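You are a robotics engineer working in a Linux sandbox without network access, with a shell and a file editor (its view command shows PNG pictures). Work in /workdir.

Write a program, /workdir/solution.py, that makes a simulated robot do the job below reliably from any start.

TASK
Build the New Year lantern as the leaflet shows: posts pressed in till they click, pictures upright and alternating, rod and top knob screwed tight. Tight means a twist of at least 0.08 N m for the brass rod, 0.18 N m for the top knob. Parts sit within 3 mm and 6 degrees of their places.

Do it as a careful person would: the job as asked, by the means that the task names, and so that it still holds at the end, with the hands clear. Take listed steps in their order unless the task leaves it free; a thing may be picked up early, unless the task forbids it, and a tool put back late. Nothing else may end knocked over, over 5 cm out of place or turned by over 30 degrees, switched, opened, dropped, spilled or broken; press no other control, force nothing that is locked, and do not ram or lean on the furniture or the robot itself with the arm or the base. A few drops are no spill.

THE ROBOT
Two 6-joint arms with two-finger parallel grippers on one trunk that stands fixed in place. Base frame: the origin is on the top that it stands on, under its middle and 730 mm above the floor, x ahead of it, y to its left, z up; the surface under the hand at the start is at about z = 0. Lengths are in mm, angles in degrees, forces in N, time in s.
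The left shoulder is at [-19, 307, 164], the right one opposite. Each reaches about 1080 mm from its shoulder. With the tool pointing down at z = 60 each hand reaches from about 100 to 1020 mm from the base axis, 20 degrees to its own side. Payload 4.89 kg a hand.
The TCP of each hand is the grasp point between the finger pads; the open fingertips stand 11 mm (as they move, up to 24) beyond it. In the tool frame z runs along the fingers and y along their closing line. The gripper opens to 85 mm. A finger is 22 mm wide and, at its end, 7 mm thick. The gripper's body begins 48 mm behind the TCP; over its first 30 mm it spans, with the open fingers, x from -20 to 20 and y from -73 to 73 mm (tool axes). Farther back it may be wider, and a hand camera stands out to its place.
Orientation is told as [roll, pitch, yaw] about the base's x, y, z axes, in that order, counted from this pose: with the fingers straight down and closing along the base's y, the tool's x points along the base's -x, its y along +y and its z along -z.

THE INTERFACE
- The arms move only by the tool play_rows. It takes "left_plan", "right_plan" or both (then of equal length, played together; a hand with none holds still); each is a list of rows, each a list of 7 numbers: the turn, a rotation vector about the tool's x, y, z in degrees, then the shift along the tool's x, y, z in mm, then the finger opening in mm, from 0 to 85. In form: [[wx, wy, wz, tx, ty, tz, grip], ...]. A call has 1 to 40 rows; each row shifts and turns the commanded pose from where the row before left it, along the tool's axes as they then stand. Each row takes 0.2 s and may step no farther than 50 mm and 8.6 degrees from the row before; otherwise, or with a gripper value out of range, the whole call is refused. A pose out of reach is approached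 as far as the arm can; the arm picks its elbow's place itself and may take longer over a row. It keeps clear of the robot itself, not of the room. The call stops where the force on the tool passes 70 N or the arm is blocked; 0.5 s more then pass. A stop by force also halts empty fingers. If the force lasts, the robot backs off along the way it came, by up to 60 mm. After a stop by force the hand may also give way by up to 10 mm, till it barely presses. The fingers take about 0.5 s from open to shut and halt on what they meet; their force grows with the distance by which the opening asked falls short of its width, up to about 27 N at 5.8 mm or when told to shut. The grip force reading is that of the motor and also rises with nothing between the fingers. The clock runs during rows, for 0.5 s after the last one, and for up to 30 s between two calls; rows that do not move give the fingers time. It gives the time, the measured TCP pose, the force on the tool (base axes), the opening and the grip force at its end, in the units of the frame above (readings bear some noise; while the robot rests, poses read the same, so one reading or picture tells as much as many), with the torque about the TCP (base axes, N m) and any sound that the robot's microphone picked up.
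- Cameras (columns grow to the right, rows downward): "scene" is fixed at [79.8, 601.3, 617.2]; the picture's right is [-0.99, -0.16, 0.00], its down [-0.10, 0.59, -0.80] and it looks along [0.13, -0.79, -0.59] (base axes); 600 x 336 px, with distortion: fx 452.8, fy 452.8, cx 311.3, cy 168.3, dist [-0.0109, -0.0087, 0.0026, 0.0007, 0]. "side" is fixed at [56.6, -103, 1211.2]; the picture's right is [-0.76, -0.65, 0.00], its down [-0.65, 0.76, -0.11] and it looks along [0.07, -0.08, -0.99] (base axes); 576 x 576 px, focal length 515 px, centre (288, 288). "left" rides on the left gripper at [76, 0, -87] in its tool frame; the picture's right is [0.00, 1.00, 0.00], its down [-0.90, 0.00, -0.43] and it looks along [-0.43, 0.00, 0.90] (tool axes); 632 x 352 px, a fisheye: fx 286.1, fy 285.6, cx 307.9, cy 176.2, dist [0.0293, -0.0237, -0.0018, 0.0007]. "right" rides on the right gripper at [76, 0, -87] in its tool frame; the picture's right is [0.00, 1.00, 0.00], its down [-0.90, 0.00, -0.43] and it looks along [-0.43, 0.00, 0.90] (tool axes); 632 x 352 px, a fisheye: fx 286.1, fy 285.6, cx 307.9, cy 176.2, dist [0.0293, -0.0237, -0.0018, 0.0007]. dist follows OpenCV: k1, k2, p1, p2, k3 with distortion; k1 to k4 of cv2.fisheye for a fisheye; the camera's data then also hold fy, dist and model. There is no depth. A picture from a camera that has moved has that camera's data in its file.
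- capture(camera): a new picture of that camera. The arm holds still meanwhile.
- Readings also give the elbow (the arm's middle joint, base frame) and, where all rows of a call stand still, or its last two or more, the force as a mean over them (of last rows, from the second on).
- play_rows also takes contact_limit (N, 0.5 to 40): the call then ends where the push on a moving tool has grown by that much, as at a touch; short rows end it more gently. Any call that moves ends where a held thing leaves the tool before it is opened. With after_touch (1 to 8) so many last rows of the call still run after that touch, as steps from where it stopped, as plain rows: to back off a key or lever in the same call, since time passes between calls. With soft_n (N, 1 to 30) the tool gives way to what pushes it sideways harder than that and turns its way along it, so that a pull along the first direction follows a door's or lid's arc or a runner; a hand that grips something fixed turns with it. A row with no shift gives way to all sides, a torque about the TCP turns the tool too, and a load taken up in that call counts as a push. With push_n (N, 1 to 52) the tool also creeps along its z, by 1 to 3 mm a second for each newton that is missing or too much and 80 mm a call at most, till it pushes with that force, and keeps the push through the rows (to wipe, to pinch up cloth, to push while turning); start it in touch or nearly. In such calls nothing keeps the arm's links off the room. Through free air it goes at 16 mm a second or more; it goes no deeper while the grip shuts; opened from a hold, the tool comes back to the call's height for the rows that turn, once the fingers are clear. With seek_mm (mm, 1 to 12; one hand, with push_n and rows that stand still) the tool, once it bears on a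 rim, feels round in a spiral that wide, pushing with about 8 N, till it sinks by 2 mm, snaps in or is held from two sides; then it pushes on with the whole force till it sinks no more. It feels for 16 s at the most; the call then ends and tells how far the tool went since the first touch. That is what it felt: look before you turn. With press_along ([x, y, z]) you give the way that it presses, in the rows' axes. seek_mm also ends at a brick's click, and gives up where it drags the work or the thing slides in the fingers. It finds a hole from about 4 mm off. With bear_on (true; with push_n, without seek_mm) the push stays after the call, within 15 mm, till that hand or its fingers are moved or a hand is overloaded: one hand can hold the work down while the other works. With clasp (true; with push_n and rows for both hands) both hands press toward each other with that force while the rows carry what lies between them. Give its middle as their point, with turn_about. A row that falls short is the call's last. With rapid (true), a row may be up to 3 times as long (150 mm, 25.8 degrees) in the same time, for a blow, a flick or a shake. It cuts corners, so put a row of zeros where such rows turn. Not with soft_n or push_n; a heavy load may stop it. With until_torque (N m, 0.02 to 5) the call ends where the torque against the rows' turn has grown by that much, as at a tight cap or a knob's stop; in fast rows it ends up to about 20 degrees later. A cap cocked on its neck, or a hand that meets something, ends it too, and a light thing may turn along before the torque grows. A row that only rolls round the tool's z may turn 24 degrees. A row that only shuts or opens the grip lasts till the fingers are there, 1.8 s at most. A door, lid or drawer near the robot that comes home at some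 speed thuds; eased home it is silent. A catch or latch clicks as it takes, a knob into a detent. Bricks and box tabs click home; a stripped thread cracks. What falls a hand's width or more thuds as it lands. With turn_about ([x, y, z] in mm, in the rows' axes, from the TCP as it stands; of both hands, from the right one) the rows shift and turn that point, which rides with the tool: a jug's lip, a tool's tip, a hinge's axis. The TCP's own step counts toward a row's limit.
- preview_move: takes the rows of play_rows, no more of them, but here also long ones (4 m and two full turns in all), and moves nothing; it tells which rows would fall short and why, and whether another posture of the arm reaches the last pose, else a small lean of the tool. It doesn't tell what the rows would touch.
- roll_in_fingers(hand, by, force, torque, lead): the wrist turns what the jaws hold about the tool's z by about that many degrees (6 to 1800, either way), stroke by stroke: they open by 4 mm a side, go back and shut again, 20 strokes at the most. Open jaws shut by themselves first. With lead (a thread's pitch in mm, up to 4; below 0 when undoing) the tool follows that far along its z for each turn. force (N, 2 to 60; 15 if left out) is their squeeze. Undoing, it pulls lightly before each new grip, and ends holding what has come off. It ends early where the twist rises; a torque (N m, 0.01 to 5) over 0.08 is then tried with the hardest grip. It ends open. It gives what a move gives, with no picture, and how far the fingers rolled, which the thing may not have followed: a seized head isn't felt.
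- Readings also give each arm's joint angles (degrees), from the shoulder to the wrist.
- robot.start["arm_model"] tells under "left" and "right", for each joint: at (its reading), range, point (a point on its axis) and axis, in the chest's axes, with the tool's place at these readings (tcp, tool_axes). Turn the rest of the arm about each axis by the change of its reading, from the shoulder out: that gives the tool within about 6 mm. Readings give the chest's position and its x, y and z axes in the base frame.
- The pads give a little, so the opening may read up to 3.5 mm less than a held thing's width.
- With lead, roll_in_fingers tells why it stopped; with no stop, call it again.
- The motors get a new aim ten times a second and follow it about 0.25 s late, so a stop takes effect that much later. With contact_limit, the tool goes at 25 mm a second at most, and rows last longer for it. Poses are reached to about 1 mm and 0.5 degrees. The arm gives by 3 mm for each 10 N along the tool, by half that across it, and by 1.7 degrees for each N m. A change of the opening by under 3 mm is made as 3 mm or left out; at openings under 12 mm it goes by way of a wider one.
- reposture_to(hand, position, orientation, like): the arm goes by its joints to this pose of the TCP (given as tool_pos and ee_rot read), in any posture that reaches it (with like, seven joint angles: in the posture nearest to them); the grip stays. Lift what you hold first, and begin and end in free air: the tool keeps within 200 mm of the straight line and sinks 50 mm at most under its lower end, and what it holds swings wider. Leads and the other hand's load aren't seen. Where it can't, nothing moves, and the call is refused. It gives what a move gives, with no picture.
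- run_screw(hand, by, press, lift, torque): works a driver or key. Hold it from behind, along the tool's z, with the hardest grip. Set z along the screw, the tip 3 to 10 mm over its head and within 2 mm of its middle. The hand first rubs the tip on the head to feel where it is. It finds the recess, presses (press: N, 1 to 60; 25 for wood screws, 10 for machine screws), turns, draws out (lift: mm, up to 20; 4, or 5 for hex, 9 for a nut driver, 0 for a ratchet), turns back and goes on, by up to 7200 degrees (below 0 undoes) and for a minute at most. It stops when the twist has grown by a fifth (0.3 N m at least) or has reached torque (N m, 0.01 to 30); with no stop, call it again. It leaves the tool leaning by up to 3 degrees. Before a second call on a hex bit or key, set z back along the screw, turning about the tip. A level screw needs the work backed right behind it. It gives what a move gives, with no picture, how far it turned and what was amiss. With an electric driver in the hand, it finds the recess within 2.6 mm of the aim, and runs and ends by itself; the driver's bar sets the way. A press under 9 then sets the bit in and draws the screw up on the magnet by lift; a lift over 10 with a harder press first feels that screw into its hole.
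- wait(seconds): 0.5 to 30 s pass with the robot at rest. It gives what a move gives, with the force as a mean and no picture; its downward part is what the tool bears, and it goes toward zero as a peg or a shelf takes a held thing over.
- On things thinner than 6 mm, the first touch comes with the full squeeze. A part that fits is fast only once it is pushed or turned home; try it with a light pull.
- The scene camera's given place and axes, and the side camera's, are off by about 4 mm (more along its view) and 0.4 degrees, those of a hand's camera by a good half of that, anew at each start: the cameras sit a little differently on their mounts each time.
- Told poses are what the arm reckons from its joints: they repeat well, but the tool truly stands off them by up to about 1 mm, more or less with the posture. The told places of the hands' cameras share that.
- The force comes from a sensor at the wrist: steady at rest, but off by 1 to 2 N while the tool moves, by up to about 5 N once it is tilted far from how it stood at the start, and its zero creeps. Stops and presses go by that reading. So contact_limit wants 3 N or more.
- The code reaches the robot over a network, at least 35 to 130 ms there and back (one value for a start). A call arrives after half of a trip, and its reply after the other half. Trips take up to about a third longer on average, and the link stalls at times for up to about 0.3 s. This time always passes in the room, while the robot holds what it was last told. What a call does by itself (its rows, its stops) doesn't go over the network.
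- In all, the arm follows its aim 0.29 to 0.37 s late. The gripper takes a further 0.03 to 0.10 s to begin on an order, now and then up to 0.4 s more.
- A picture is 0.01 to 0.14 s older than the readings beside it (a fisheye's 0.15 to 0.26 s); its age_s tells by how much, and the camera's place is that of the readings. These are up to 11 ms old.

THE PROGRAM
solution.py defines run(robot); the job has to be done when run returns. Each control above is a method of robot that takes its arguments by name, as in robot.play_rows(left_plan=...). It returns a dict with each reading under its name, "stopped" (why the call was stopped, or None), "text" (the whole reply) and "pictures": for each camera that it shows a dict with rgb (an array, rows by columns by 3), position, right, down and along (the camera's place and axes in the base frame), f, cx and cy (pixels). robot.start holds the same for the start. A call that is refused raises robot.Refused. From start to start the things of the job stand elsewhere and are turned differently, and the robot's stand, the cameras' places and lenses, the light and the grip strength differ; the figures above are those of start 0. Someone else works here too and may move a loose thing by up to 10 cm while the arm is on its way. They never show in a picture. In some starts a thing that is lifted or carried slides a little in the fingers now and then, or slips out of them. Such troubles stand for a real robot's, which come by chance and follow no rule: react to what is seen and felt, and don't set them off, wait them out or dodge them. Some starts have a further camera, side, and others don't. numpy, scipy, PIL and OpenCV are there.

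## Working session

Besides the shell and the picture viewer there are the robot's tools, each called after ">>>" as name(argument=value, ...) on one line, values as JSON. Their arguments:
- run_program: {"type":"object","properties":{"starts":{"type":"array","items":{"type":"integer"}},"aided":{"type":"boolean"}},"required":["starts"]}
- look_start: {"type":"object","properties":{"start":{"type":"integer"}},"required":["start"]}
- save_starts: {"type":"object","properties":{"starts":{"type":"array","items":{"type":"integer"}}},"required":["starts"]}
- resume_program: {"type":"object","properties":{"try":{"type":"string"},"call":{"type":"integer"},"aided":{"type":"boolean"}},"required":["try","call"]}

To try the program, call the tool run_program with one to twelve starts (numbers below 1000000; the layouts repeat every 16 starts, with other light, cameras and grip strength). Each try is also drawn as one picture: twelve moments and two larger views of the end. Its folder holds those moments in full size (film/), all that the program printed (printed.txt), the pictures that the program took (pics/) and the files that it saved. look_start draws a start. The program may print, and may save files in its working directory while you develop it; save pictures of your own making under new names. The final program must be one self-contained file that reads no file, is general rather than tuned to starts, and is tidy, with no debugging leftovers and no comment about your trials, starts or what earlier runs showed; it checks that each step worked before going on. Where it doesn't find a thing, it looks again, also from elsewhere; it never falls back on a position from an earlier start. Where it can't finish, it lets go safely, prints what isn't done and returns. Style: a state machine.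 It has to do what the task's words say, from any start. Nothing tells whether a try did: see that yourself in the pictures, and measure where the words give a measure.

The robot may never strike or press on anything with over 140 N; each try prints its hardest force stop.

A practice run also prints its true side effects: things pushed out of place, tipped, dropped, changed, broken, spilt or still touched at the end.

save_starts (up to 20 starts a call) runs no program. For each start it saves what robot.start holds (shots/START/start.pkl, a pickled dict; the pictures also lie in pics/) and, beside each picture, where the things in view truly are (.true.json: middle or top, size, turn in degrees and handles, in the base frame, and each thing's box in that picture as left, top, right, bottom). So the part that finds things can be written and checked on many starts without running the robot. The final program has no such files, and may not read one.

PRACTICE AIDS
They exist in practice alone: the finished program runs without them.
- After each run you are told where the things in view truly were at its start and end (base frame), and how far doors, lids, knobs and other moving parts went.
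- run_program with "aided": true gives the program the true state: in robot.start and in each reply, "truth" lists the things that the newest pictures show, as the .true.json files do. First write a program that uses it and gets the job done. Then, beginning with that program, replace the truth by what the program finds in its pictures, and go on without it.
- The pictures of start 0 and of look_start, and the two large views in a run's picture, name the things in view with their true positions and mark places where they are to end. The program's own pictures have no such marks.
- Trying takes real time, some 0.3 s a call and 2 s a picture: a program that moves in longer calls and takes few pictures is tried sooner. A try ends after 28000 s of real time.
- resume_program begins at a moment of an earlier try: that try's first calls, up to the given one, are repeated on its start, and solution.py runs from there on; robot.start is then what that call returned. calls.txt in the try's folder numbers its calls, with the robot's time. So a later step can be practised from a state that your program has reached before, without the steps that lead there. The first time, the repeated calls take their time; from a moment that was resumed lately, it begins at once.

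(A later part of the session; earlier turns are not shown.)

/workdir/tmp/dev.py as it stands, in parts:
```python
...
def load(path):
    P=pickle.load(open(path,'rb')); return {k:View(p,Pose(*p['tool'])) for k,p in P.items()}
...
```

>>> run_program(starts=[143,148,149,150,151,152,153,154,155,156,157,158])

```text
start 143: the program ran to its end; ended at 1935 s after 679 calls; force stops 0; side effects: none; picture: runs/043_start143/film.png
truly, at the start (base frame, mm): lantern base middle [405.0, -464.0, 19.0], turned 155.0 degrees; light ring middle [506.0, -870.0, 10.0], turned -63.0 degrees; shade tube middle [286.0, -74.0, 35.0], turned -109.0 degrees; lantern crown middle [442.0, -239.0, 5.0], turned -88.0 degrees; blossom pane middle [181.0, -135.0, 69.0], turned 5.0 degrees; blossom pane middle [184.0, -171.0, 69.0], turned 5.0 degrees; blossom pane middle [188.0, -207.0, 69.0], turned 5.0 degrees; bamboo pane middle [191.0, -242.0, 69.0], turned 5.0 degrees; bamboo pane middle [194.0, -278.0, 69.0], turned 5.0 degrees; bamboo pane middle [197.0, -314.0, 69.0], turned 5.0 degrees; lantern roof middle [421.0, -707.0, 28.0], turned -91.0 degrees; jade ring middle [351.0, -909.0, 5.0], turned 136.0 degrees; brass rod middle [148.0, -732.0, 92.0], turned 150.0 degrees; lantern post middle [190.0, -615.0, 69.0], turned 150.0 degrees; lantern post middle [170.0, -650.0, 69.0], turned 150.0 degrees; lantern post middle [150.0, -685.0, 69.0], turned 150.0 degrees
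truly, at the end (base frame, mm): lantern base middle [404.0, -461.0, 19.0], turned 152.0 degrees; light ring middle [403.0, -462.0, 36.0], turned 30.0 degrees; shade tube middle [404.0, -461.0, 71.0], turned 163.0 degrees; lantern crown middle [404.0, -461.0, 121.0], turned 91.0 degrees; blossom pane middle [432.0, -407.0, 77.0], turned -29.0 degrees; blossom pane middle [343.0, -463.0, 77.0], turned -89.0 degrees; blossom pane middle [435.0, -513.0, 77.0], turned -149.0 degrees; bamboo pane middle [375.0, -515.0, 77.0], turned -29.0 degrees; bamboo pane middle [464.0, -460.0, 77.0], turned -89.0 degrees; bamboo pane middle [372.0, -410.0, 77.0], turned 31.0 degrees; lantern roof middle [403.0, -461.0, 154.0], turned -148.0 degrees; jade ring middle [404.0, -461.0, 187.0], turned 108.0 degrees; brass rod middle [404.0, -461.0, 114.0], turned 162.0 degrees; lantern post middle [466.0, -494.0, 74.0], turned 123.0 degrees; lantern post middle [342.0, -428.0, 74.0], turned 76.0 degrees; lantern post middle [402.0, -391.0, 74.0], turned 78.0 degrees
Trouble: the blossom pane slipped out of the fingers.
Trouble: the blossom pane slipped out of the fingers.
Trouble: the bamboo pane slipped out of the fingers.
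Trouble: the bamboo pane slipped out of the fingers.
Trouble: the bamboo pane had to be pushed aside.
Trouble: the bamboo pane slipped out of the fingers.
Trouble: the top knob slipped out of the fingers.
Trouble: the top knob slipped out of the fingers.
The lantern is built.

start 148: the program ran to its end; ended at 1824 s after 588 calls; force stops 0; side effects: none; picture: runs/043_start148/film.png
truly, at the start (base frame, mm): lantern base middle [254.0, -370.0, 19.0], turned 79.0 degrees; light ring middle [229.0, -815.0, 10.0], turned -167.0 degrees; shade tube middle [67.0, -286.0, 35.0], turned 54.0 degrees; lantern crown middle [374.0, -108.0, 5.0], turned 176.0 degrees; blossom pane middle [218.0, -34.0, 69.0], turned 1.0 degrees; blossom pane middle [219.0, -70.0, 69.0], turned 1.0 degrees; blossom pane middle [219.0, -106.0, 69.0], turned 1.0 degrees; bamboo pane middle [220.0, -142.0, 69.0], turned 1.0 degrees; bamboo pane middle [221.0, -178.0, 69.0], turned 1.0 degrees; bamboo pane middle [221.0, -214.0, 69.0], turned 1.0 degrees; lantern roof middle [420.0, -605.0, 28.0], turned -90.0 degrees; jade ring middle [353.0, -762.0, 5.0], turned 73.0 degrees; brass rod middle [256.0, -644.0, 92.0], turned -178.0 degrees; lantern post middle [230.0, -523.0, 69.0], turned -178.0 degrees; lantern post middle [231.0, -563.0, 69.0], turned -178.0 degrees; lantern post middle [232.0, -603.0, 69.0], turned -178.0 degrees
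truly, at the end (base frame, mm): lantern base middle [406.0, -312.0, 19.0], turned -107.0 degrees; light ring middle [406.0, -311.0, 36.0], turned 146.0 degrees; shade tube middle [406.0, -312.0, 71.0], turned -94.0 degrees; lantern crown middle [407.0, -312.0, 121.0], turned 73.0 degrees; blossom pane middle [393.0, -253.0, 77.0], turned 12.0 degrees; blossom pane middle [362.0, -353.0, 77.0], turned -47.0 degrees; blossom pane middle [465.0, -330.0, 77.0], turned 73.0 degrees; bamboo pane middle [419.0, -371.0, 77.0], turned 13.0 degrees; bamboo pane middle [450.0, -271.0, 77.0], turned -47.0 degrees; bamboo pane middle [348.0, -294.0, 77.0], turned 73.0 degrees; lantern roof middle [406.0, -311.0, 154.0], turned -167.0 degrees; jade ring middle [406.0, -313.0, 187.0], turned 63.0 degrees; brass rod middle [406.0, -312.0, 114.0], turned -170.0 degrees; lantern post middle [386.0, -379.0, 74.0], turned 88.0 degrees; lantern post middle [475.0, -296.0, 74.0], turned 87.0 degrees; lantern post middle [338.0, -328.0, 74.0], turned 87.0 degrees
Trouble: the light ring is not where it was.
The light ring was not found.
Trouble: the light ring has not been seen.
Trouble: the crown slipped out of the fingers.
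Trouble: the top knob slipped out of the fingers.
Trouble: the top knob slipped out of the fingers.
The lantern is built.

start 149: the program ran to its end; ended at 1390 s after 419 calls; force stops 0; side effects: none; picture: runs/043_start149/film.png
truly, at the start (base frame, mm): lantern base middle [294.0, -530.0, 19.0], turned -10.0 degrees; light ring middle [229.0, -952.0, 10.0], turned -7.0 degrees; shade tube middle [69.0, -171.0, 35.0], turned -102.0 degrees; lantern crown middle [507.0, -210.0, 5.0], turned -42.0 degrees; blossom pane middle [231.0, -151.0, 69.0], turned -5.0 degrees; blossom pane middle [227.0, -187.0, 69.0], turned -5.0 degrees; blossom pane middle [224.0, -223.0, 69.0], turned -5.0 degrees; bamboo pane middle [221.0, -259.0, 69.0], turned -5.0 degrees; bamboo pane middle [217.0, -295.0, 69.0], turned -5.0 degrees; bamboo pane middle [214.0, -331.0, 69.0], turned -5.0 degrees; lantern roof middle [391.0, -758.0, 28.0], turned -96.0 degrees; jade ring middle [478.0, -942.0, 5.0], turned 12.0 degrees; brass rod middle [150.0, -810.0, 92.0], turned -179.0 degrees; lantern post middle [127.0, -688.0, 69.0], turned -179.0 degrees; lantern post middle [128.0, -728.0, 69.0], turned -179.0 degrees; lantern post middle [128.0, -768.0, 69.0], turned -179.0 degrees
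truly, at the end (base frame, mm): lantern base middle [403.0, -523.0, 19.0], turned -135.0 degrees; light ring middle [404.0, -523.0, 36.0], turned 96.0 degrees; shade tube middle [404.0, -524.0, 71.0], turned 122.0 degrees; lantern crown middle [403.0, -523.0, 121.0], turned 106.0 degrees; blossom pane middle [419.0, -465.0, 77.0], turned -14.0 degrees; blossom pane middle [345.0, -540.0, 77.0], turned -75.0 degrees; blossom pane middle [446.0, -566.0, 77.0], turned -135.0 degrees; bamboo pane middle [388.0, -582.0, 77.0], turned -14.0 degrees; bamboo pane middle [461.0, -507.0, 77.0], turned -75.0 degrees; bamboo pane middle [360.0, -481.0, 77.0], turned 46.0 degrees; lantern roof middle [404.0, -524.0, 154.0], turned 165.0 degrees; jade ring middle [404.0, -524.0, 187.0], turned -21.0 degrees; brass rod middle [403.0, -523.0, 114.0], turned 140.0 degrees; lantern post middle [471.0, -541.0, 74.0], turned 136.0 degrees; lantern post middle [336.0, -506.0, 74.0], turned 44.0 degrees; lantern post middle [453.0, -474.0, 74.0], turned 76.0 degrees
The lantern is built.

start 150: the program ran to its end; ended at 1375 s after 412 calls; force stops 0; side effects: none; picture: runs/043_start150/film.png
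truly, at the start (base frame, mm): lantern base middle [308.0, -433.0, 19.0], turned 6.0 degrees; light ring middle [159.0, -917.0, 10.0], turned -95.0 degrees; lantern crown middle [421.0, -212.0, 5.0], turned 93.0 degrees; blossom pane middle [225.0, -130.0, 69.0], turned 0.0 degrees; blossom pane middle [225.0, -166.0, 69.0], turned 0.0 degrees; blossom pane middle [225.0, -202.0, 69.0], turned 0.0 degrees; bamboo pane middle [225.0, -238.0, 69.0], turned 0.0 degrees; bamboo pane middle [225.0, -274.0, 69.0], turned 0.0 degrees; bamboo pane middle [225.0, -310.0, 69.0], turned 0.0 degrees; lantern roof middle [428.0, -677.0, 28.0], turned -90.0 degrees; jade ring middle [495.0, -816.0, 5.0], turned -88.0 degrees; brass rod middle [266.0, -750.0, 92.0], turned -163.0 degrees; lantern post middle [210.0, -640.0, 69.0], turned -163.0 degrees; lantern post middle [221.0, -678.0, 69.0], turned -163.0 degrees; lantern post middle [233.0, -717.0, 69.0], turned -163.0 degrees; lantern post middle [252.0, -627.0, 69.0], turned -163.0 degrees
truly, at the end (base frame, mm): lantern base middle [430.0, -430.0, 19.0], turned 119.0 degrees; light ring middle [430.0, -430.0, 36.0], turned 25.0 degrees; shade tube middle [429.0, -430.0, 71.0], turned -141.0 degrees; lantern crown middle [430.0, -430.0, 121.0], turned 59.0 degrees; blossom pane middle [429.0, -491.0, 77.0], turned -1.0 degrees; blossom pane middle [378.0, -399.0, 77.0], turned 59.0 degrees; blossom pane middle [484.0, -400.0, 77.0], turned -61.0 degrees; bamboo pane middle [431.0, -369.0, 77.0], turned -1.0 degrees; bamboo pane middle [377.0, -459.0, 77.0], turned -61.0 degrees; bamboo pane middle [482.0, -461.0, 77.0], turned -121.0 degrees; lantern roof middle [430.0, -430.0, 154.0], turned 179.0 degrees; jade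 ring middle [430.0, -430.0, 187.0], turned -104.0 degrees; brass rod middle [431.0, -430.0, 114.0], turned 154.0 degrees; lantern post middle [395.0, -490.0, 74.0], turned 119.0 degrees; lantern post middle [465.0, -491.0, 74.0], turned 59.0 degrees; lantern post middle [466.0, -370.0, 74.0], turned 89.0 degrees
The lantern is built.

start 151: the program ran to its end; ended at 1686 s after 517 calls; force stops 0; side effects: none; picture: runs/043_start151/film.png
truly, at the start (base frame, mm): lantern base middle [162.0, -169.0, 19.0], turned 20.0 degrees; light ring middle [112.0, -548.0, 10.0], turned -140.0 degrees; shade tube middle [131.0, 196.0, 35.0], turned 132.0 degrees; lantern crown middle [420.0, -114.0, 5.0], turned 174.0 degrees; blossom pane middle [306.0, 193.0, 69.0], turned -10.0 degrees; blossom pane middle [299.0, 158.0, 69.0], turned -10.0 degrees; blossom pane middle [293.0, 122.0, 69.0], turned -10.0 degrees; bamboo pane middle [286.0, 87.0, 69.0], turned -10.0 degrees; bamboo pane middle [280.0, 51.0, 69.0], turned -10.0 degrees; bamboo pane middle [273.0, 16.0, 69.0], turned -10.0 degrees; lantern roof middle [434.0, -348.0, 28.0], turned -84.0 degrees; jade ring middle [32.0, -313.0, 5.0], turned -100.0 degrees; brass rod middle [240.0, -452.0, 92.0], turned -179.0 degrees; lantern post middle [215.0, -330.0, 69.0], turned -179.0 degrees; lantern post middle [216.0, -370.0, 69.0], turned -179.0 degrees; lantern post middle [217.0, -410.0, 69.0], turned -179.0 degrees
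truly, at the end (base frame, mm): lantern base middle [549.0, -527.0, 19.0], turned -43.0 degrees; light ring middle [550.0, -528.0, 36.0], turned -96.0 degrees; shade tube middle [550.0, -528.0, 71.0], turned 44.0 degrees; lantern crown middle [550.0, -527.0, 121.0], turned -103.0 degrees; blossom pane middle [509.0, -572.0, 77.0], turned -42.0 degrees; blossom pane middle [531.0, -470.0, 77.0], turned 18.0 degrees; blossom pane middle [608.0, -541.0, 77.0], turned -102.0 degrees; bamboo pane middle [590.0, -483.0, 77.0], turned -42.0 degrees; bamboo pane middle [567.0, -585.0, 77.0], turned 18.0 degrees; bamboo pane middle [490.0, -513.0, 77.0], turned -103.0 degrees; lantern roof middle [549.0, -528.0, 154.0], turned -163.0 degrees; jade ring middle [550.0, -527.0, 187.0], turned 29.0 degrees; brass rod middle [549.0, -527.0, 114.0], turned 170.0 degrees; lantern post middle [483.0, -548.0, 74.0], turned 62.0 degrees; lantern post middle [601.0, -575.0, 74.0], turned 90.0 degrees; lantern post middle [565.0, -459.0, 74.0], turned 92.0 degrees
Trouble: the blossom pane slipped out of the fingers.
Trouble: the jade ring is not where it was.
Trouble: the arm did not get through.
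The lantern is built.

start 152: the program ran to its end; ended at 1616 s after 495 calls; force stops 0; side effects: none; picture: runs/043_start152/film.png
truly, at the start (base frame, mm): lantern base middle [372.0, -363.0, 19.0], turned -1.0 degrees; light ring middle [45.0, -744.0, 10.0], turned -96.0 degrees; shade tube middle [335.0, -204.0, 35.0], turned 126.0 degrees; lantern crown middle [391.0, -24.0, 5.0], turned -69.0 degrees; blossom pane middle [58.0, -113.0, 69.0], turned 35.0 degrees; blossom pane middle [79.0, -142.0, 69.0], turned 35.0 degrees; blossom pane middle [100.0, -171.0, 69.0], turned 35.0 degrees; bamboo pane middle [121.0, -201.0, 69.0], turned 35.0 degrees; bamboo pane middle [143.0, -227.0, 69.0], turned 35.0 degrees; bamboo pane middle [163.0, -259.0, 69.0], turned 35.0 degrees; lantern roof middle [380.0, -657.0, 28.0], turned -83.0 degrees; jade ring middle [393.0, -830.0, 5.0], turned 62.0 degrees; brass rod middle [192.0, -656.0, 92.0], turned 169.0 degrees; lantern post middle [193.0, -532.0, 69.0], turned 169.0 degrees; lantern post middle [186.0, -572.0, 69.0], turned 169.0 degrees; lantern post middle [178.0, -611.0, 69.0], turned 169.0 degrees
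truly, at the end (base frame, mm): lantern base middle [405.0, -325.0, 19.0], turned -3.0 degrees; light ring middle [404.0, -325.0, 36.0], turned -113.0 degrees; shade tube middle [403.0, -325.0, 71.0], turned -12.0 degrees; lantern crown middle [404.0, -325.0, 121.0], turned 58.0 degrees; blossom pane middle [459.0, -297.0, 77.0], turned -63.0 degrees; blossom pane middle [353.0, -292.0, 77.0], turned 57.0 degrees; blossom pane middle [402.0, -385.0, 77.0], turned -3.0 degrees; bamboo pane middle [456.0, -358.0, 77.0], turned 58.0 degrees; bamboo pane middle [351.0, -353.0, 77.0], turned -62.0 degrees; bamboo pane middle [407.0, -264.0, 77.0], turned -2.0 degrees; lantern roof middle [405.0, -325.0, 154.0], turned 177.0 degrees; jade ring middle [405.0, -325.0, 187.0], turned 1.0 degrees; brass rod middle [405.0, -325.0, 114.0], turned -172.0 degrees; lantern post middle [475.0, -328.0, 74.0], turned 87.0 degrees; lantern post middle [442.0, -266.0, 74.0], turned 119.0 degrees; lantern post middle [373.0, -263.0, 74.0], turned 103.0 degrees
Trouble: the roof is not between the fingers.
The lantern is built.

start 153: the program ran to its end; ended at 1590 s after 485 calls; force stops 0; side effects: none; picture: runs/043_start153/film.png
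truly, at the start (base frame, mm): lantern base middle [254.0, -373.0, 19.0], turned -163.0 degrees; light ring middle [316.0, -803.0, 10.0], turned 137.0 degrees; shade tube middle [61.0, -204.0, 35.0], turned 80.0 degrees; lantern crown middle [466.0, -4.0, 5.0], turned -95.0 degrees; blossom pane middle [205.0, -4.0, 69.0], turned 5.0 degrees; blossom pane middle [208.0, -40.0, 69.0], turned 5.0 degrees; blossom pane middle [211.0, -76.0, 69.0], turned 5.0 degrees; bamboo pane middle [214.0, -112.0, 69.0], turned 5.0 degrees; bamboo pane middle [217.0, -148.0, 69.0], turned 5.0 degrees; bamboo pane middle [220.0, -183.0, 69.0], turned 5.0 degrees; lantern roof middle [407.0, -606.0, 28.0], turned -87.0 degrees; jade ring middle [221.0, -773.0, 5.0], turned 74.0 degrees; brass rod middle [233.0, -692.0, 92.0], turned 178.0 degrees; lantern post middle [215.0, -569.0, 69.0], turned 178.0 degrees; lantern post middle [214.0, -609.0, 69.0], turned 178.0 degrees; lantern post middle [213.0, -649.0, 69.0], turned 178.0 degrees
truly, at the end (base frame, mm): lantern base middle [420.0, -345.0, 19.0], turned 71.0 degrees; light ring middle [420.0, -345.0, 36.0], turned -122.0 degrees; shade tube middle [420.0, -346.0, 71.0], turned -163.0 degrees; lantern crown middle [420.0, -345.0, 121.0], turned 71.0 degrees; blossom pane middle [408.0, -285.0, 77.0], turned 11.0 degrees; blossom pane middle [374.0, -386.0, 77.0], turned -49.0 degrees; blossom pane middle [478.0, -365.0, 77.0], turned -109.0 degrees; bamboo pane middle [432.0, -404.0, 77.0], turned 11.0 degrees; bamboo pane middle [466.0, -305.0, 77.0], turned -49.0 degrees; bamboo pane middle [363.0, -326.0, 77.0], turned 71.0 degrees; lantern roof middle [420.0, -345.0, 154.0], turned -169.0 degrees; jade ring middle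 [419.0, -345.0, 187.0], turned 61.0 degrees; brass rod middle [420.0, -345.0, 114.0], turned 172.0 degrees; lantern post middle [489.0, -331.0, 74.0], turned 147.0 degrees; lantern post middle [398.0, -412.0, 74.0], turned 55.0 degrees; lantern post middle [466.0, -398.0, 74.0], turned 87.0 degrees
Trouble: the base is not where it was.
The lantern is built.

start 154: the program ran to its end; ended at 1583 s after 475 calls; force stops 0; side effects: none; picture: runs/043_start154/film.png
truly, at the start (base frame, mm): lantern base middle [320.0, -655.0, 19.0], turned -158.0 degrees; light ring middle [32.0, -1041.0, 10.0], turned 113.0 degrees; shade tube middle [312.0, -208.0, 35.0], turned 109.0 degrees; lantern crown middle [410.0, -394.0, 5.0], turned 6.0 degrees; blossom pane middle [204.0, -293.0, 69.0], turned 2.0 degrees; blossom pane middle [205.0, -329.0, 69.0], turned 2.0 degrees; blossom pane middle [206.0, -365.0, 69.0], turned 2.0 degrees; bamboo pane middle [207.0, -401.0, 69.0], turned 2.0 degrees; bamboo pane middle [208.0, -437.0, 69.0], turned 2.0 degrees; bamboo pane middle [209.0, -473.0, 69.0], turned 2.0 degrees; lantern roof middle [402.0, -895.0, 28.0], turned -86.0 degrees; jade ring middle [180.0, -989.0, 5.0], turned 65.0 degrees; brass rod middle [123.0, -843.0, 92.0], turned -172.0 degrees; lantern post middle [84.0, -725.0, 69.0], turned -172.0 degrees; lantern post middle [90.0, -765.0, 69.0], turned -172.0 degrees; lantern post middle [95.0, -805.0, 69.0], turned -172.0 degrees
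truly, at the end (base frame, mm): lantern base middle [297.0, -696.0, 19.0], turned 82.0 degrees; light ring middle [297.0, -696.0, 36.0], turned -75.0 degrees; shade tube middle [298.0, -696.0, 71.0], turned 42.0 degrees; lantern crown middle [298.0, -696.0, 121.0], turned -158.0 degrees; blossom pane middle [320.0, -752.0, 77.0], turned -158.0 degrees; blossom pane middle [335.0, -648.0, 77.0], turned -38.0 degrees; blossom pane middle [238.0, -688.0, 77.0], turned 82.0 degrees; bamboo pane middle [274.0, -640.0, 77.0], turned -158.0 degrees; bamboo pane middle [260.0, -744.0, 77.0], turned -38.0 degrees; bamboo pane middle [357.0, -703.0, 77.0], turned 82.0 degrees; lantern roof middle [297.0, -695.0, 154.0], turned -158.0 degrees; jade ring middle [298.0, -695.0, 187.0], turned 0.0 degrees; brass rod middle [297.0, -696.0, 114.0], turned 121.0 degrees; lantern post middle [233.0, -722.0, 74.0], turned 83.0 degrees; lantern post middle [288.0, -765.0, 74.0], turned 36.0 degrees; lantern post middle [307.0, -627.0, 74.0], turned 22.0 degrees
Trouble: the roof cannot be reached as it seemed.
The lantern is built.

start 155: the program ran to its end; ended at 1328 s after 403 calls; force stops 0; side effects: none; picture: runs/043_start155/film.png
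truly, at the start (base frame, mm): lantern base middle [303.0, -537.0, 19.0], turned -178.0 degrees; light ring middle [223.0, -975.0, 10.0], turned 176.0 degrees; shade tube middle [327.0, -167.0, 35.0], turned -85.0 degrees; lantern crown middle [353.0, -329.0, 5.0], turned 86.0 degrees; blossom pane middle [203.0, -190.0, 69.0], turned -6.0 degrees; blossom pane middle [199.0, -225.0, 69.0], turned -6.0 degrees; blossom pane middle [196.0, -261.0, 69.0], turned -6.0 degrees; bamboo pane middle [192.0, -297.0, 69.0], turned -6.0 degrees; bamboo pane middle [189.0, -333.0, 69.0], turned -6.0 degrees; bamboo pane middle [185.0, -369.0, 69.0], turned -6.0 degrees; lantern roof middle [407.0, -773.0, 28.0], turned 80.0 degrees; jade ring middle [297.0, -1018.0, 5.0], turned 34.0 degrees; brass rod middle [185.0, -804.0, 92.0], turned 170.0 degrees; lantern post middle [186.0, -680.0, 69.0], turned 170.0 degrees; lantern post middle [178.0, -720.0, 69.0], turned 170.0 degrees; lantern post middle [171.0, -759.0, 69.0], turned 170.0 degrees
truly, at the end (base frame, mm): lantern base middle [403.0, -540.0, 19.0], turned 120.0 degrees; light ring middle [403.0, -540.0, 36.0], turned -80.0 degrees; shade tube middle [403.0, -540.0, 71.0], turned -176.0 degrees; lantern crown middle [403.0, -540.0, 121.0], turned -60.0 degrees; blossom pane middle [351.0, -569.0, 77.0], turned -61.0 degrees; blossom pane middle [404.0, -479.0, 77.0], turned -1.0 degrees; blossom pane middle [455.0, -570.0, 77.0], turned 59.0 degrees; bamboo pane middle [456.0, -509.0, 77.0], turned -61.0 degrees; bamboo pane middle [403.0, -600.0, 77.0], turned 0.0 degrees; bamboo pane middle [351.0, -509.0, 77.0], turned -121.0 degrees; lantern roof middle [403.0, -539.0, 154.0], turned 0.0 degrees; jade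 ring middle [403.0, -539.0, 187.0], turned -56.0 degrees; brass rod middle [403.0, -540.0, 114.0], turned 144.0 degrees; lantern post middle [439.0, -479.0, 74.0], turned 180.0 degrees; lantern post middle [368.0, -600.0, 74.0], turned 44.0 degrees; lantern post middle [333.0, -539.0, 74.0], turned 60.0 degrees
The lantern is built.

start 156: the program ran to its end; ended at 1450 s after 449 calls; force stops 0; side effects: none; picture: runs/043_start156/film.png
truly, at the start (base frame, mm): lantern base middle [278.0, -410.0, 19.0], turned 16.0 degrees; light ring middle [335.0, -829.0, 10.0], turned 162.0 degrees; shade tube middle [143.0, -162.0, 35.0], turned -77.0 degrees; lantern crown middle [414.0, -49.0, 5.0], turned 149.0 degrees; blossom pane middle [245.0, -93.0, 69.0], turned -4.0 degrees; blossom pane middle [242.0, -129.0, 69.0], turned -4.0 degrees; blossom pane middle [240.0, -165.0, 69.0], turned -4.0 degrees; bamboo pane middle [238.0, -201.0, 69.0], turned -4.0 degrees; bamboo pane middle [235.0, -237.0, 69.0], turned -4.0 degrees; bamboo pane middle [233.0, -273.0, 69.0], turned -4.0 degrees; lantern roof middle [420.0, -655.0, 28.0], turned -90.0 degrees; jade ring middle [107.0, -673.0, 5.0], turned -85.0 degrees; brass rod middle [222.0, -685.0, 92.0], turned 163.0 degrees; lantern post middle [236.0, -562.0, 69.0], turned 163.0 degrees; lantern post middle [225.0, -600.0, 69.0], turned 163.0 degrees; lantern post middle [213.0, -639.0, 69.0], turned 163.0 degrees
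truly, at the end (base frame, mm): lantern base middle [392.0, -278.0, 19.0], turned 177.0 degrees; light ring middle [392.0, -279.0, 36.0], turned 54.0 degrees; shade tube middle [391.0, -278.0, 71.0], turned -169.0 degrees; lantern crown middle [392.0, -279.0, 121.0], turned 177.0 degrees; blossom pane middle [395.0, -217.0, 77.0], turned -3.0 degrees; blossom pane middle [338.0, -306.0, 77.0], turned -63.0 degrees; blossom pane middle [443.0, -310.0, 77.0], turned 57.0 degrees; bamboo pane middle [389.0, -338.0, 77.0], turned -3.0 degrees; bamboo pane middle [341.0, -245.0, 77.0], turned 58.0 degrees; bamboo pane middle [446.0, -250.0, 77.0], turned -63.0 degrees; lantern roof middle [391.0, -279.0, 154.0], turned -122.0 degrees; jade ring middle [391.0, -278.0, 187.0], turned -103.0 degrees; brass rod middle [392.0, -278.0, 114.0], turned 172.0 degrees; lantern post middle [462.0, -281.0, 74.0], turned -152.0 degrees; lantern post middle [322.0, -275.0, 74.0], turned 102.0 degrees; lantern post middle [354.0, -337.0, 74.0], turned 103.0 degrees
The lantern is built.

start 157: the program ran to its end; ended at 1475 s after 456 calls; force stops 0; side effects: none; picture: runs/043_start157/film.png
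truly, at the start (base frame, mm): lantern base middle [320.0, -465.0, 19.0], turned -12.0 degrees; light ring middle [100.0, -815.0, 10.0], turned 152.0 degrees; shade tube middle [67.0, -210.0, 35.0], turned -100.0 degrees; lantern crown middle [499.0, -240.0, 5.0], turned -8.0 degrees; blossom pane middle [225.0, -130.0, 69.0], turned 0.0 degrees; blossom pane middle [225.0, -166.0, 69.0], turned 0.0 degrees; blossom pane middle [225.0, -202.0, 69.0], turned 0.0 degrees; bamboo pane middle [225.0, -238.0, 69.0], turned 0.0 degrees; bamboo pane middle [225.0, -274.0, 69.0], turned 0.0 degrees; bamboo pane middle [225.0, -310.0, 69.0], turned 0.0 degrees; lantern roof middle [443.0, -690.0, 28.0], turned -92.0 degrees; jade ring middle [89.0, -684.0, 5.0], turned -33.0 degrees; brass rod middle [244.0, -779.0, 92.0], turned 176.0 degrees; lantern post middle [231.0, -656.0, 69.0], turned 176.0 degrees; lantern post middle [228.0, -695.0, 69.0], turned 176.0 degrees; lantern post middle [225.0, -735.0, 69.0], turned 176.0 degrees
truly, at the end (base frame, mm): lantern base middle [432.0, -466.0, 19.0], turned -134.0 degrees; light ring middle [432.0, -466.0, 36.0], turned 167.0 degrees; shade tube middle [432.0, -467.0, 71.0], turned 96.0 degrees; lantern crown middle [432.0, -466.0, 121.0], turned 166.0 degrees; blossom pane middle [447.0, -407.0, 77.0], turned -14.0 degrees; blossom pane middle [373.0, -482.0, 77.0], turned -74.0 degrees; blossom pane middle [475.0, -508.0, 77.0], turned 46.0 degrees; bamboo pane middle [388.0, -424.0, 77.0], turned 46.0 degrees; bamboo pane middle [416.0, -524.0, 77.0], turned -14.0 degrees; bamboo pane middle [491.0, -449.0, 77.0], turned 106.0 degrees; lantern roof middle [432.0, -466.0, 154.0], turned 48.0 degrees; jade ring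 middle [432.0, -465.0, 187.0], turned -60.0 degrees; brass rod middle [432.0, -466.0, 114.0], turned 163.0 degrees; lantern post middle [383.0, -516.0, 74.0], turned -164.0 degrees; lantern post middle [500.0, -483.0, 74.0], turned 62.0 degrees; lantern post middle [413.0, -398.0, 74.0], turned 91.0 degrees
Trouble: the roof is not where it was.
The lantern is built.

start 158: the program ran to its end; ended at 1436 s after 458 calls; force stops 0; side effects: none; picture: runs/043_start158/film.png
truly, at the start (base frame, mm): lantern base middle [293.0, -459.0, 19.0], turned -81.0 degrees; light ring middle [361.0, -908.0, 10.0], turned -54.0 degrees; shade tube middle [141.0, -269.0, 35.0], turned 98.0 degrees; lantern crown middle [383.0, -73.0, 5.0], turned 99.0 degrees; blossom pane middle [227.0, -138.0, 69.0], turned 2.0 degrees; blossom pane middle [228.0, -174.0, 69.0], turned 2.0 degrees; blossom pane middle [230.0, -210.0, 69.0], turned 2.0 degrees; bamboo pane middle [231.0, -246.0, 69.0], turned 2.0 degrees; bamboo pane middle [232.0, -282.0, 69.0], turned 2.0 degrees; bamboo pane middle [233.0, -318.0, 69.0], turned 2.0 degrees; lantern roof middle [420.0, -705.0, 28.0], turned -90.0 degrees; jade ring middle [248.0, -811.0, 5.0], turned -152.0 degrees; brass rod middle [258.0, -741.0, 92.0], turned -174.0 degrees; lantern post middle [222.0, -622.0, 69.0], turned -174.0 degrees; lantern post middle [226.0, -662.0, 69.0], turned -174.0 degrees; lantern post middle [231.0, -701.0, 69.0], turned -174.0 degrees
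truly, at the end (base frame, mm): lantern base middle [393.0, -289.0, 19.0], turned 160.0 degrees; light ring middle [393.0, -289.0, 36.0], turned -164.0 degrees; shade tube middle [394.0, -288.0, 71.0], turned 34.0 degrees; lantern crown middle [394.0, -289.0, 121.0], turned 100.0 degrees; blossom pane middle [414.0, -232.0, 77.0], turned -20.0 degrees; blossom pane middle [433.0, -335.0, 77.0], turned 40.0 degrees; blossom pane middle [333.0, -299.0, 77.0], turned -80.0 degrees; bamboo pane middle [372.0, -346.0, 77.0], turned -20.0 degrees; bamboo pane middle [354.0, -243.0, 77.0], turned 40.0 degrees; bamboo pane middle [454.0, -278.0, 77.0], turned -80.0 degrees; lantern roof middle [393.0, -289.0, 154.0], turned -140.0 degrees; jade ring middle [393.0, -288.0, 187.0], turned 144.0 degrees; brass rod middle [393.0, -289.0, 114.0], turned -177.0 degrees; lantern post middle [381.0, -220.0, 74.0], turned -141.0 degrees; lantern post middle [406.0, -358.0, 74.0], turned 84.0 degrees; lantern post middle [340.0, -334.0, 74.0], turned 100.0 degrees
The lantern is built.
```

```bash
cd /workdir; cmp solution.py tmp/solution_043.py && echo same; ls runs/043_start148; ls runs/043_start148/film | head -30; ls runs/043_start148/pics | tail -4; tail -12 runs/043_start148/calls.txt | cut -c1-260; for s in 143 148 149 150 151 152 153 154 155 156 157 158; do echo == $s; cat runs/043_start$s/printed.txt; done
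```

```text
same
calls.txt
film
film.png
pics
printed.txt
solution.py
00_0s.png
01_40s.png
02_106s.png
03_178s.png
04_234s.png
05_448s.png
06_566s.png
07_792s.png
08_984s.png
09_1236s.png
10_1724s.png
11_1824s.png
635_right.json
635_right.png
637_right.json
637_right.png
577 1656.0 s capture
578 1658.3 s play_rows
579 1659.4 s play_rows
580 1661.5 s play_rows
581 1724.2 s roll_in_fingers
582 1784.9 s roll_in_fingers
583 1818.4 s roll_in_fingers
584 1819.7 s play_rows
585 1821.8 s play_rows
586 1821.8 s capture
587 1824.3 s play_rows
588 1824.3 s capture
== 143
Trouble: the blossom pane slipped out of the fingers.
Trouble: the blossom pane slipped out of the fingers.
Trouble: the bamboo pane slipped out of the fingers.
Trouble: the bamboo pane slipped out of the fingers.
Trouble: the bamboo pane had to be pushed aside.
Trouble: the bamboo pane slipped out of the fingers.
Trouble: the top knob slipped out of the fingers.
Trouble: the top knob slipped out of the fingers.
The lantern is built.
== 148
Trouble: the light ring is not where it was.
The light ring was not found.
Trouble: the light ring has not been seen.
Trouble: the crown slipped out of the fingers.
Trouble: the top knob slipped out of the fingers.
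Trouble: the top knob slipped out of the fingers.
The lantern is built.
== 149
The lantern is built.
== 150
The lantern is built.
== 151
Trouble: the blossom pane slipped out of the fingers.
Trouble: the jade ring is not where it was.
Trouble: the arm did not get through.
The lantern is built.
== 152
Trouble: the roof is not between the fingers.
The lantern is built.
== 153
Trouble: the base is not where it was.
The lantern is built.
== 154
Trouble: the roof cannot be reached as it seemed.
The lantern is built.
== 155
The lantern is built.
== 156
The lantern is built.
== 157
Trouble: the roof is not where it was.
The lantern is built.
== 158
The lantern is built.
```

View /workdir/runs/043_start143/film.png

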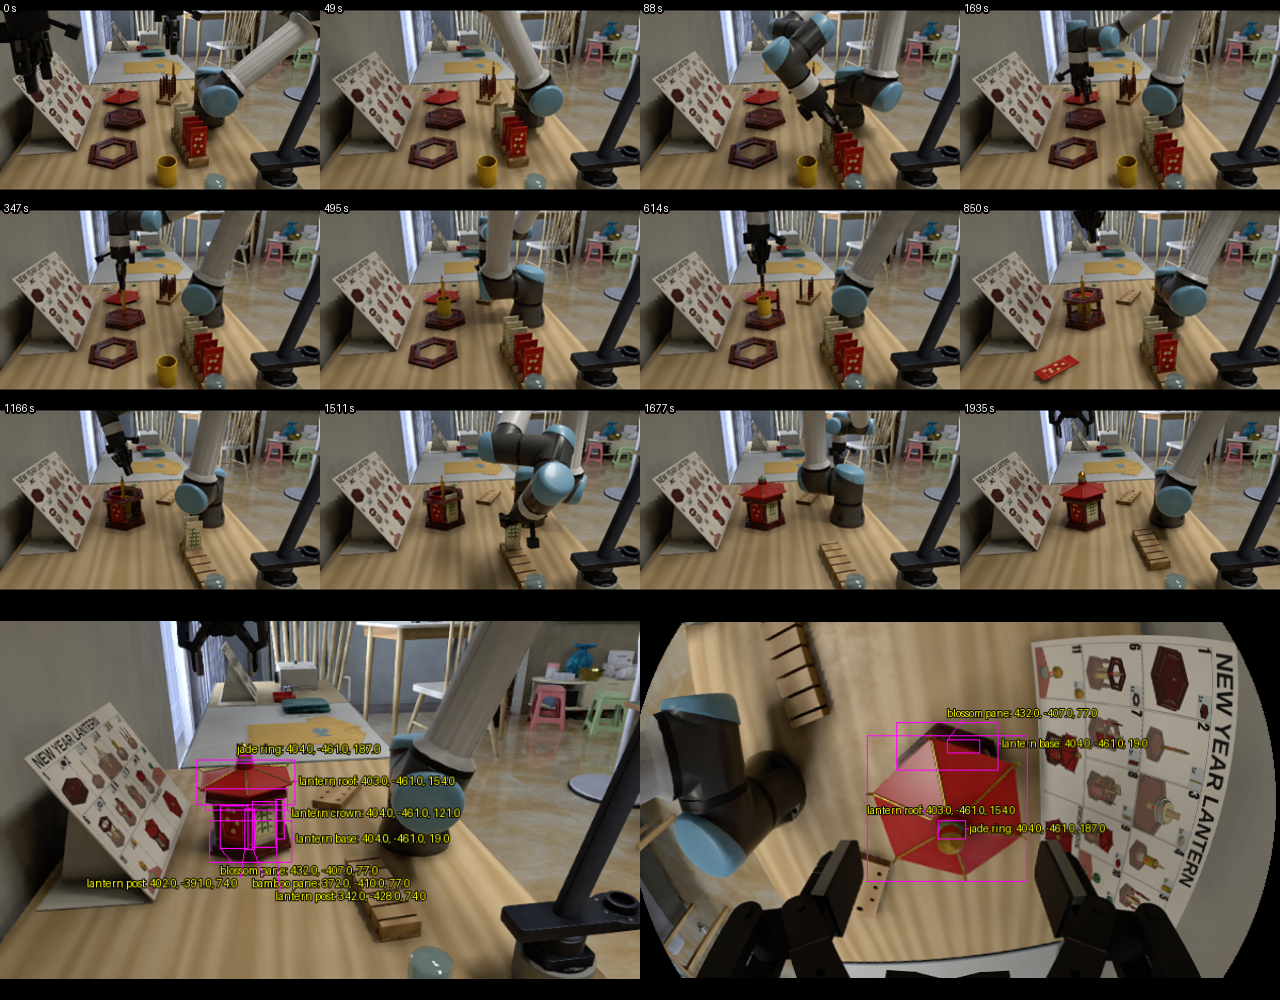

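```bash
cd /workdir; cat > tmp/end043.py <<'E'
import glob, json, cv2, numpy as np
S=[143,148,149,150,151,152,153,154,155,156,157,158]
t=[];u=[]
for s in S:
    f=sorted(glob.glob(f'runs/043_start{s}/film/*.png'))[-1]
    im=cv2.imread(f); im=cv2.resize(im,(533,300))
    cv2.putText(im,str(s),(5,22),0,0.8,(0,255,255),2); t.append(im)
    p=sorted(glob.glob(f'runs/043_start{s}/pics/*.png'))[-1]
    j=json.load(open(p[:-4]+'.json'))
    print(s,p.split('/')[-1],np.round(j['position']))
    im=cv2.resize(cv2.imread(p),(533,297)); cv2.putText(im,str(s),(5,22),0,0.8,(0,255,255),2); u.append(im)
cv2.imwrite('tmp/end_a.png',np.vstack([np.hstack(t[i:i+3]) for i in range(0,12,3)]))
cv2.imwrite('tmp/end_b.png',np.vstack([np.hstack(u[i:i+3]) for i in range(0,12,3)]))
E
python tmp/end043.py; for s in 143 148 149 150 151 152 153 154 155 156 157 158; do echo == $s $(grep -n roll_in runs/043_start$s/calls.txt | awk '{printf "%s ",$2}'); done
```

```text
143 732_right.png [ 433. -294.  461.]
148 637_right.png [ 246. -253.  461.]
149 463_right.png [ 434. -352.  461.]
150 458_right.png [ 460. -260.  460.]
151 566_right.png [ 520. -358.  460.]
152 543_right.png [ 375. -157.  459.]
153 534_right.png [ 249. -345.  460.]
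154 522_right.png [ 329. -527.  461.]
155 448_right.png [ 490. -393.  461.]
156 493_right.png [ 239. -217.  198.]
157 502_right.png [ 465. -297.  460.]
158 502_right.png [ 231. -169.  104.]
== 143 287.2 346.7 378.9 1813.1 1874.2 1908.5
== 148 307.2 376.2 395.8 1724.2 1784.9 1818.4
== 149 306.1 367.5 400.7 1265.7 1327.9 1363.2
== 150 325.3 385.9 418.8 1250.8 1312.8 1346.9
== 151 327.8 387.5 419.7 1555.7 1617.6 1651.3
== 152 318.4 380.1 412.4 1447.6 1510.0 1545.9
== 153 479.7 539.4 571.8 1483.2 1547.3 1583.8
== 154 328.3 397.3 417.2 1292.0 1352.7 1386.5
== 155 308.0 367.4 398.2 1202.3 1263.9 1296.8
== 156 324.7 394.0 415.3 1303.9 1364.8 1398.4
== 157 318.8 378.5 410.5 1355.7 1416.6 1450.4
== 158 311.2 380.2 400.5 1299.2 1360.3 1393.9
```

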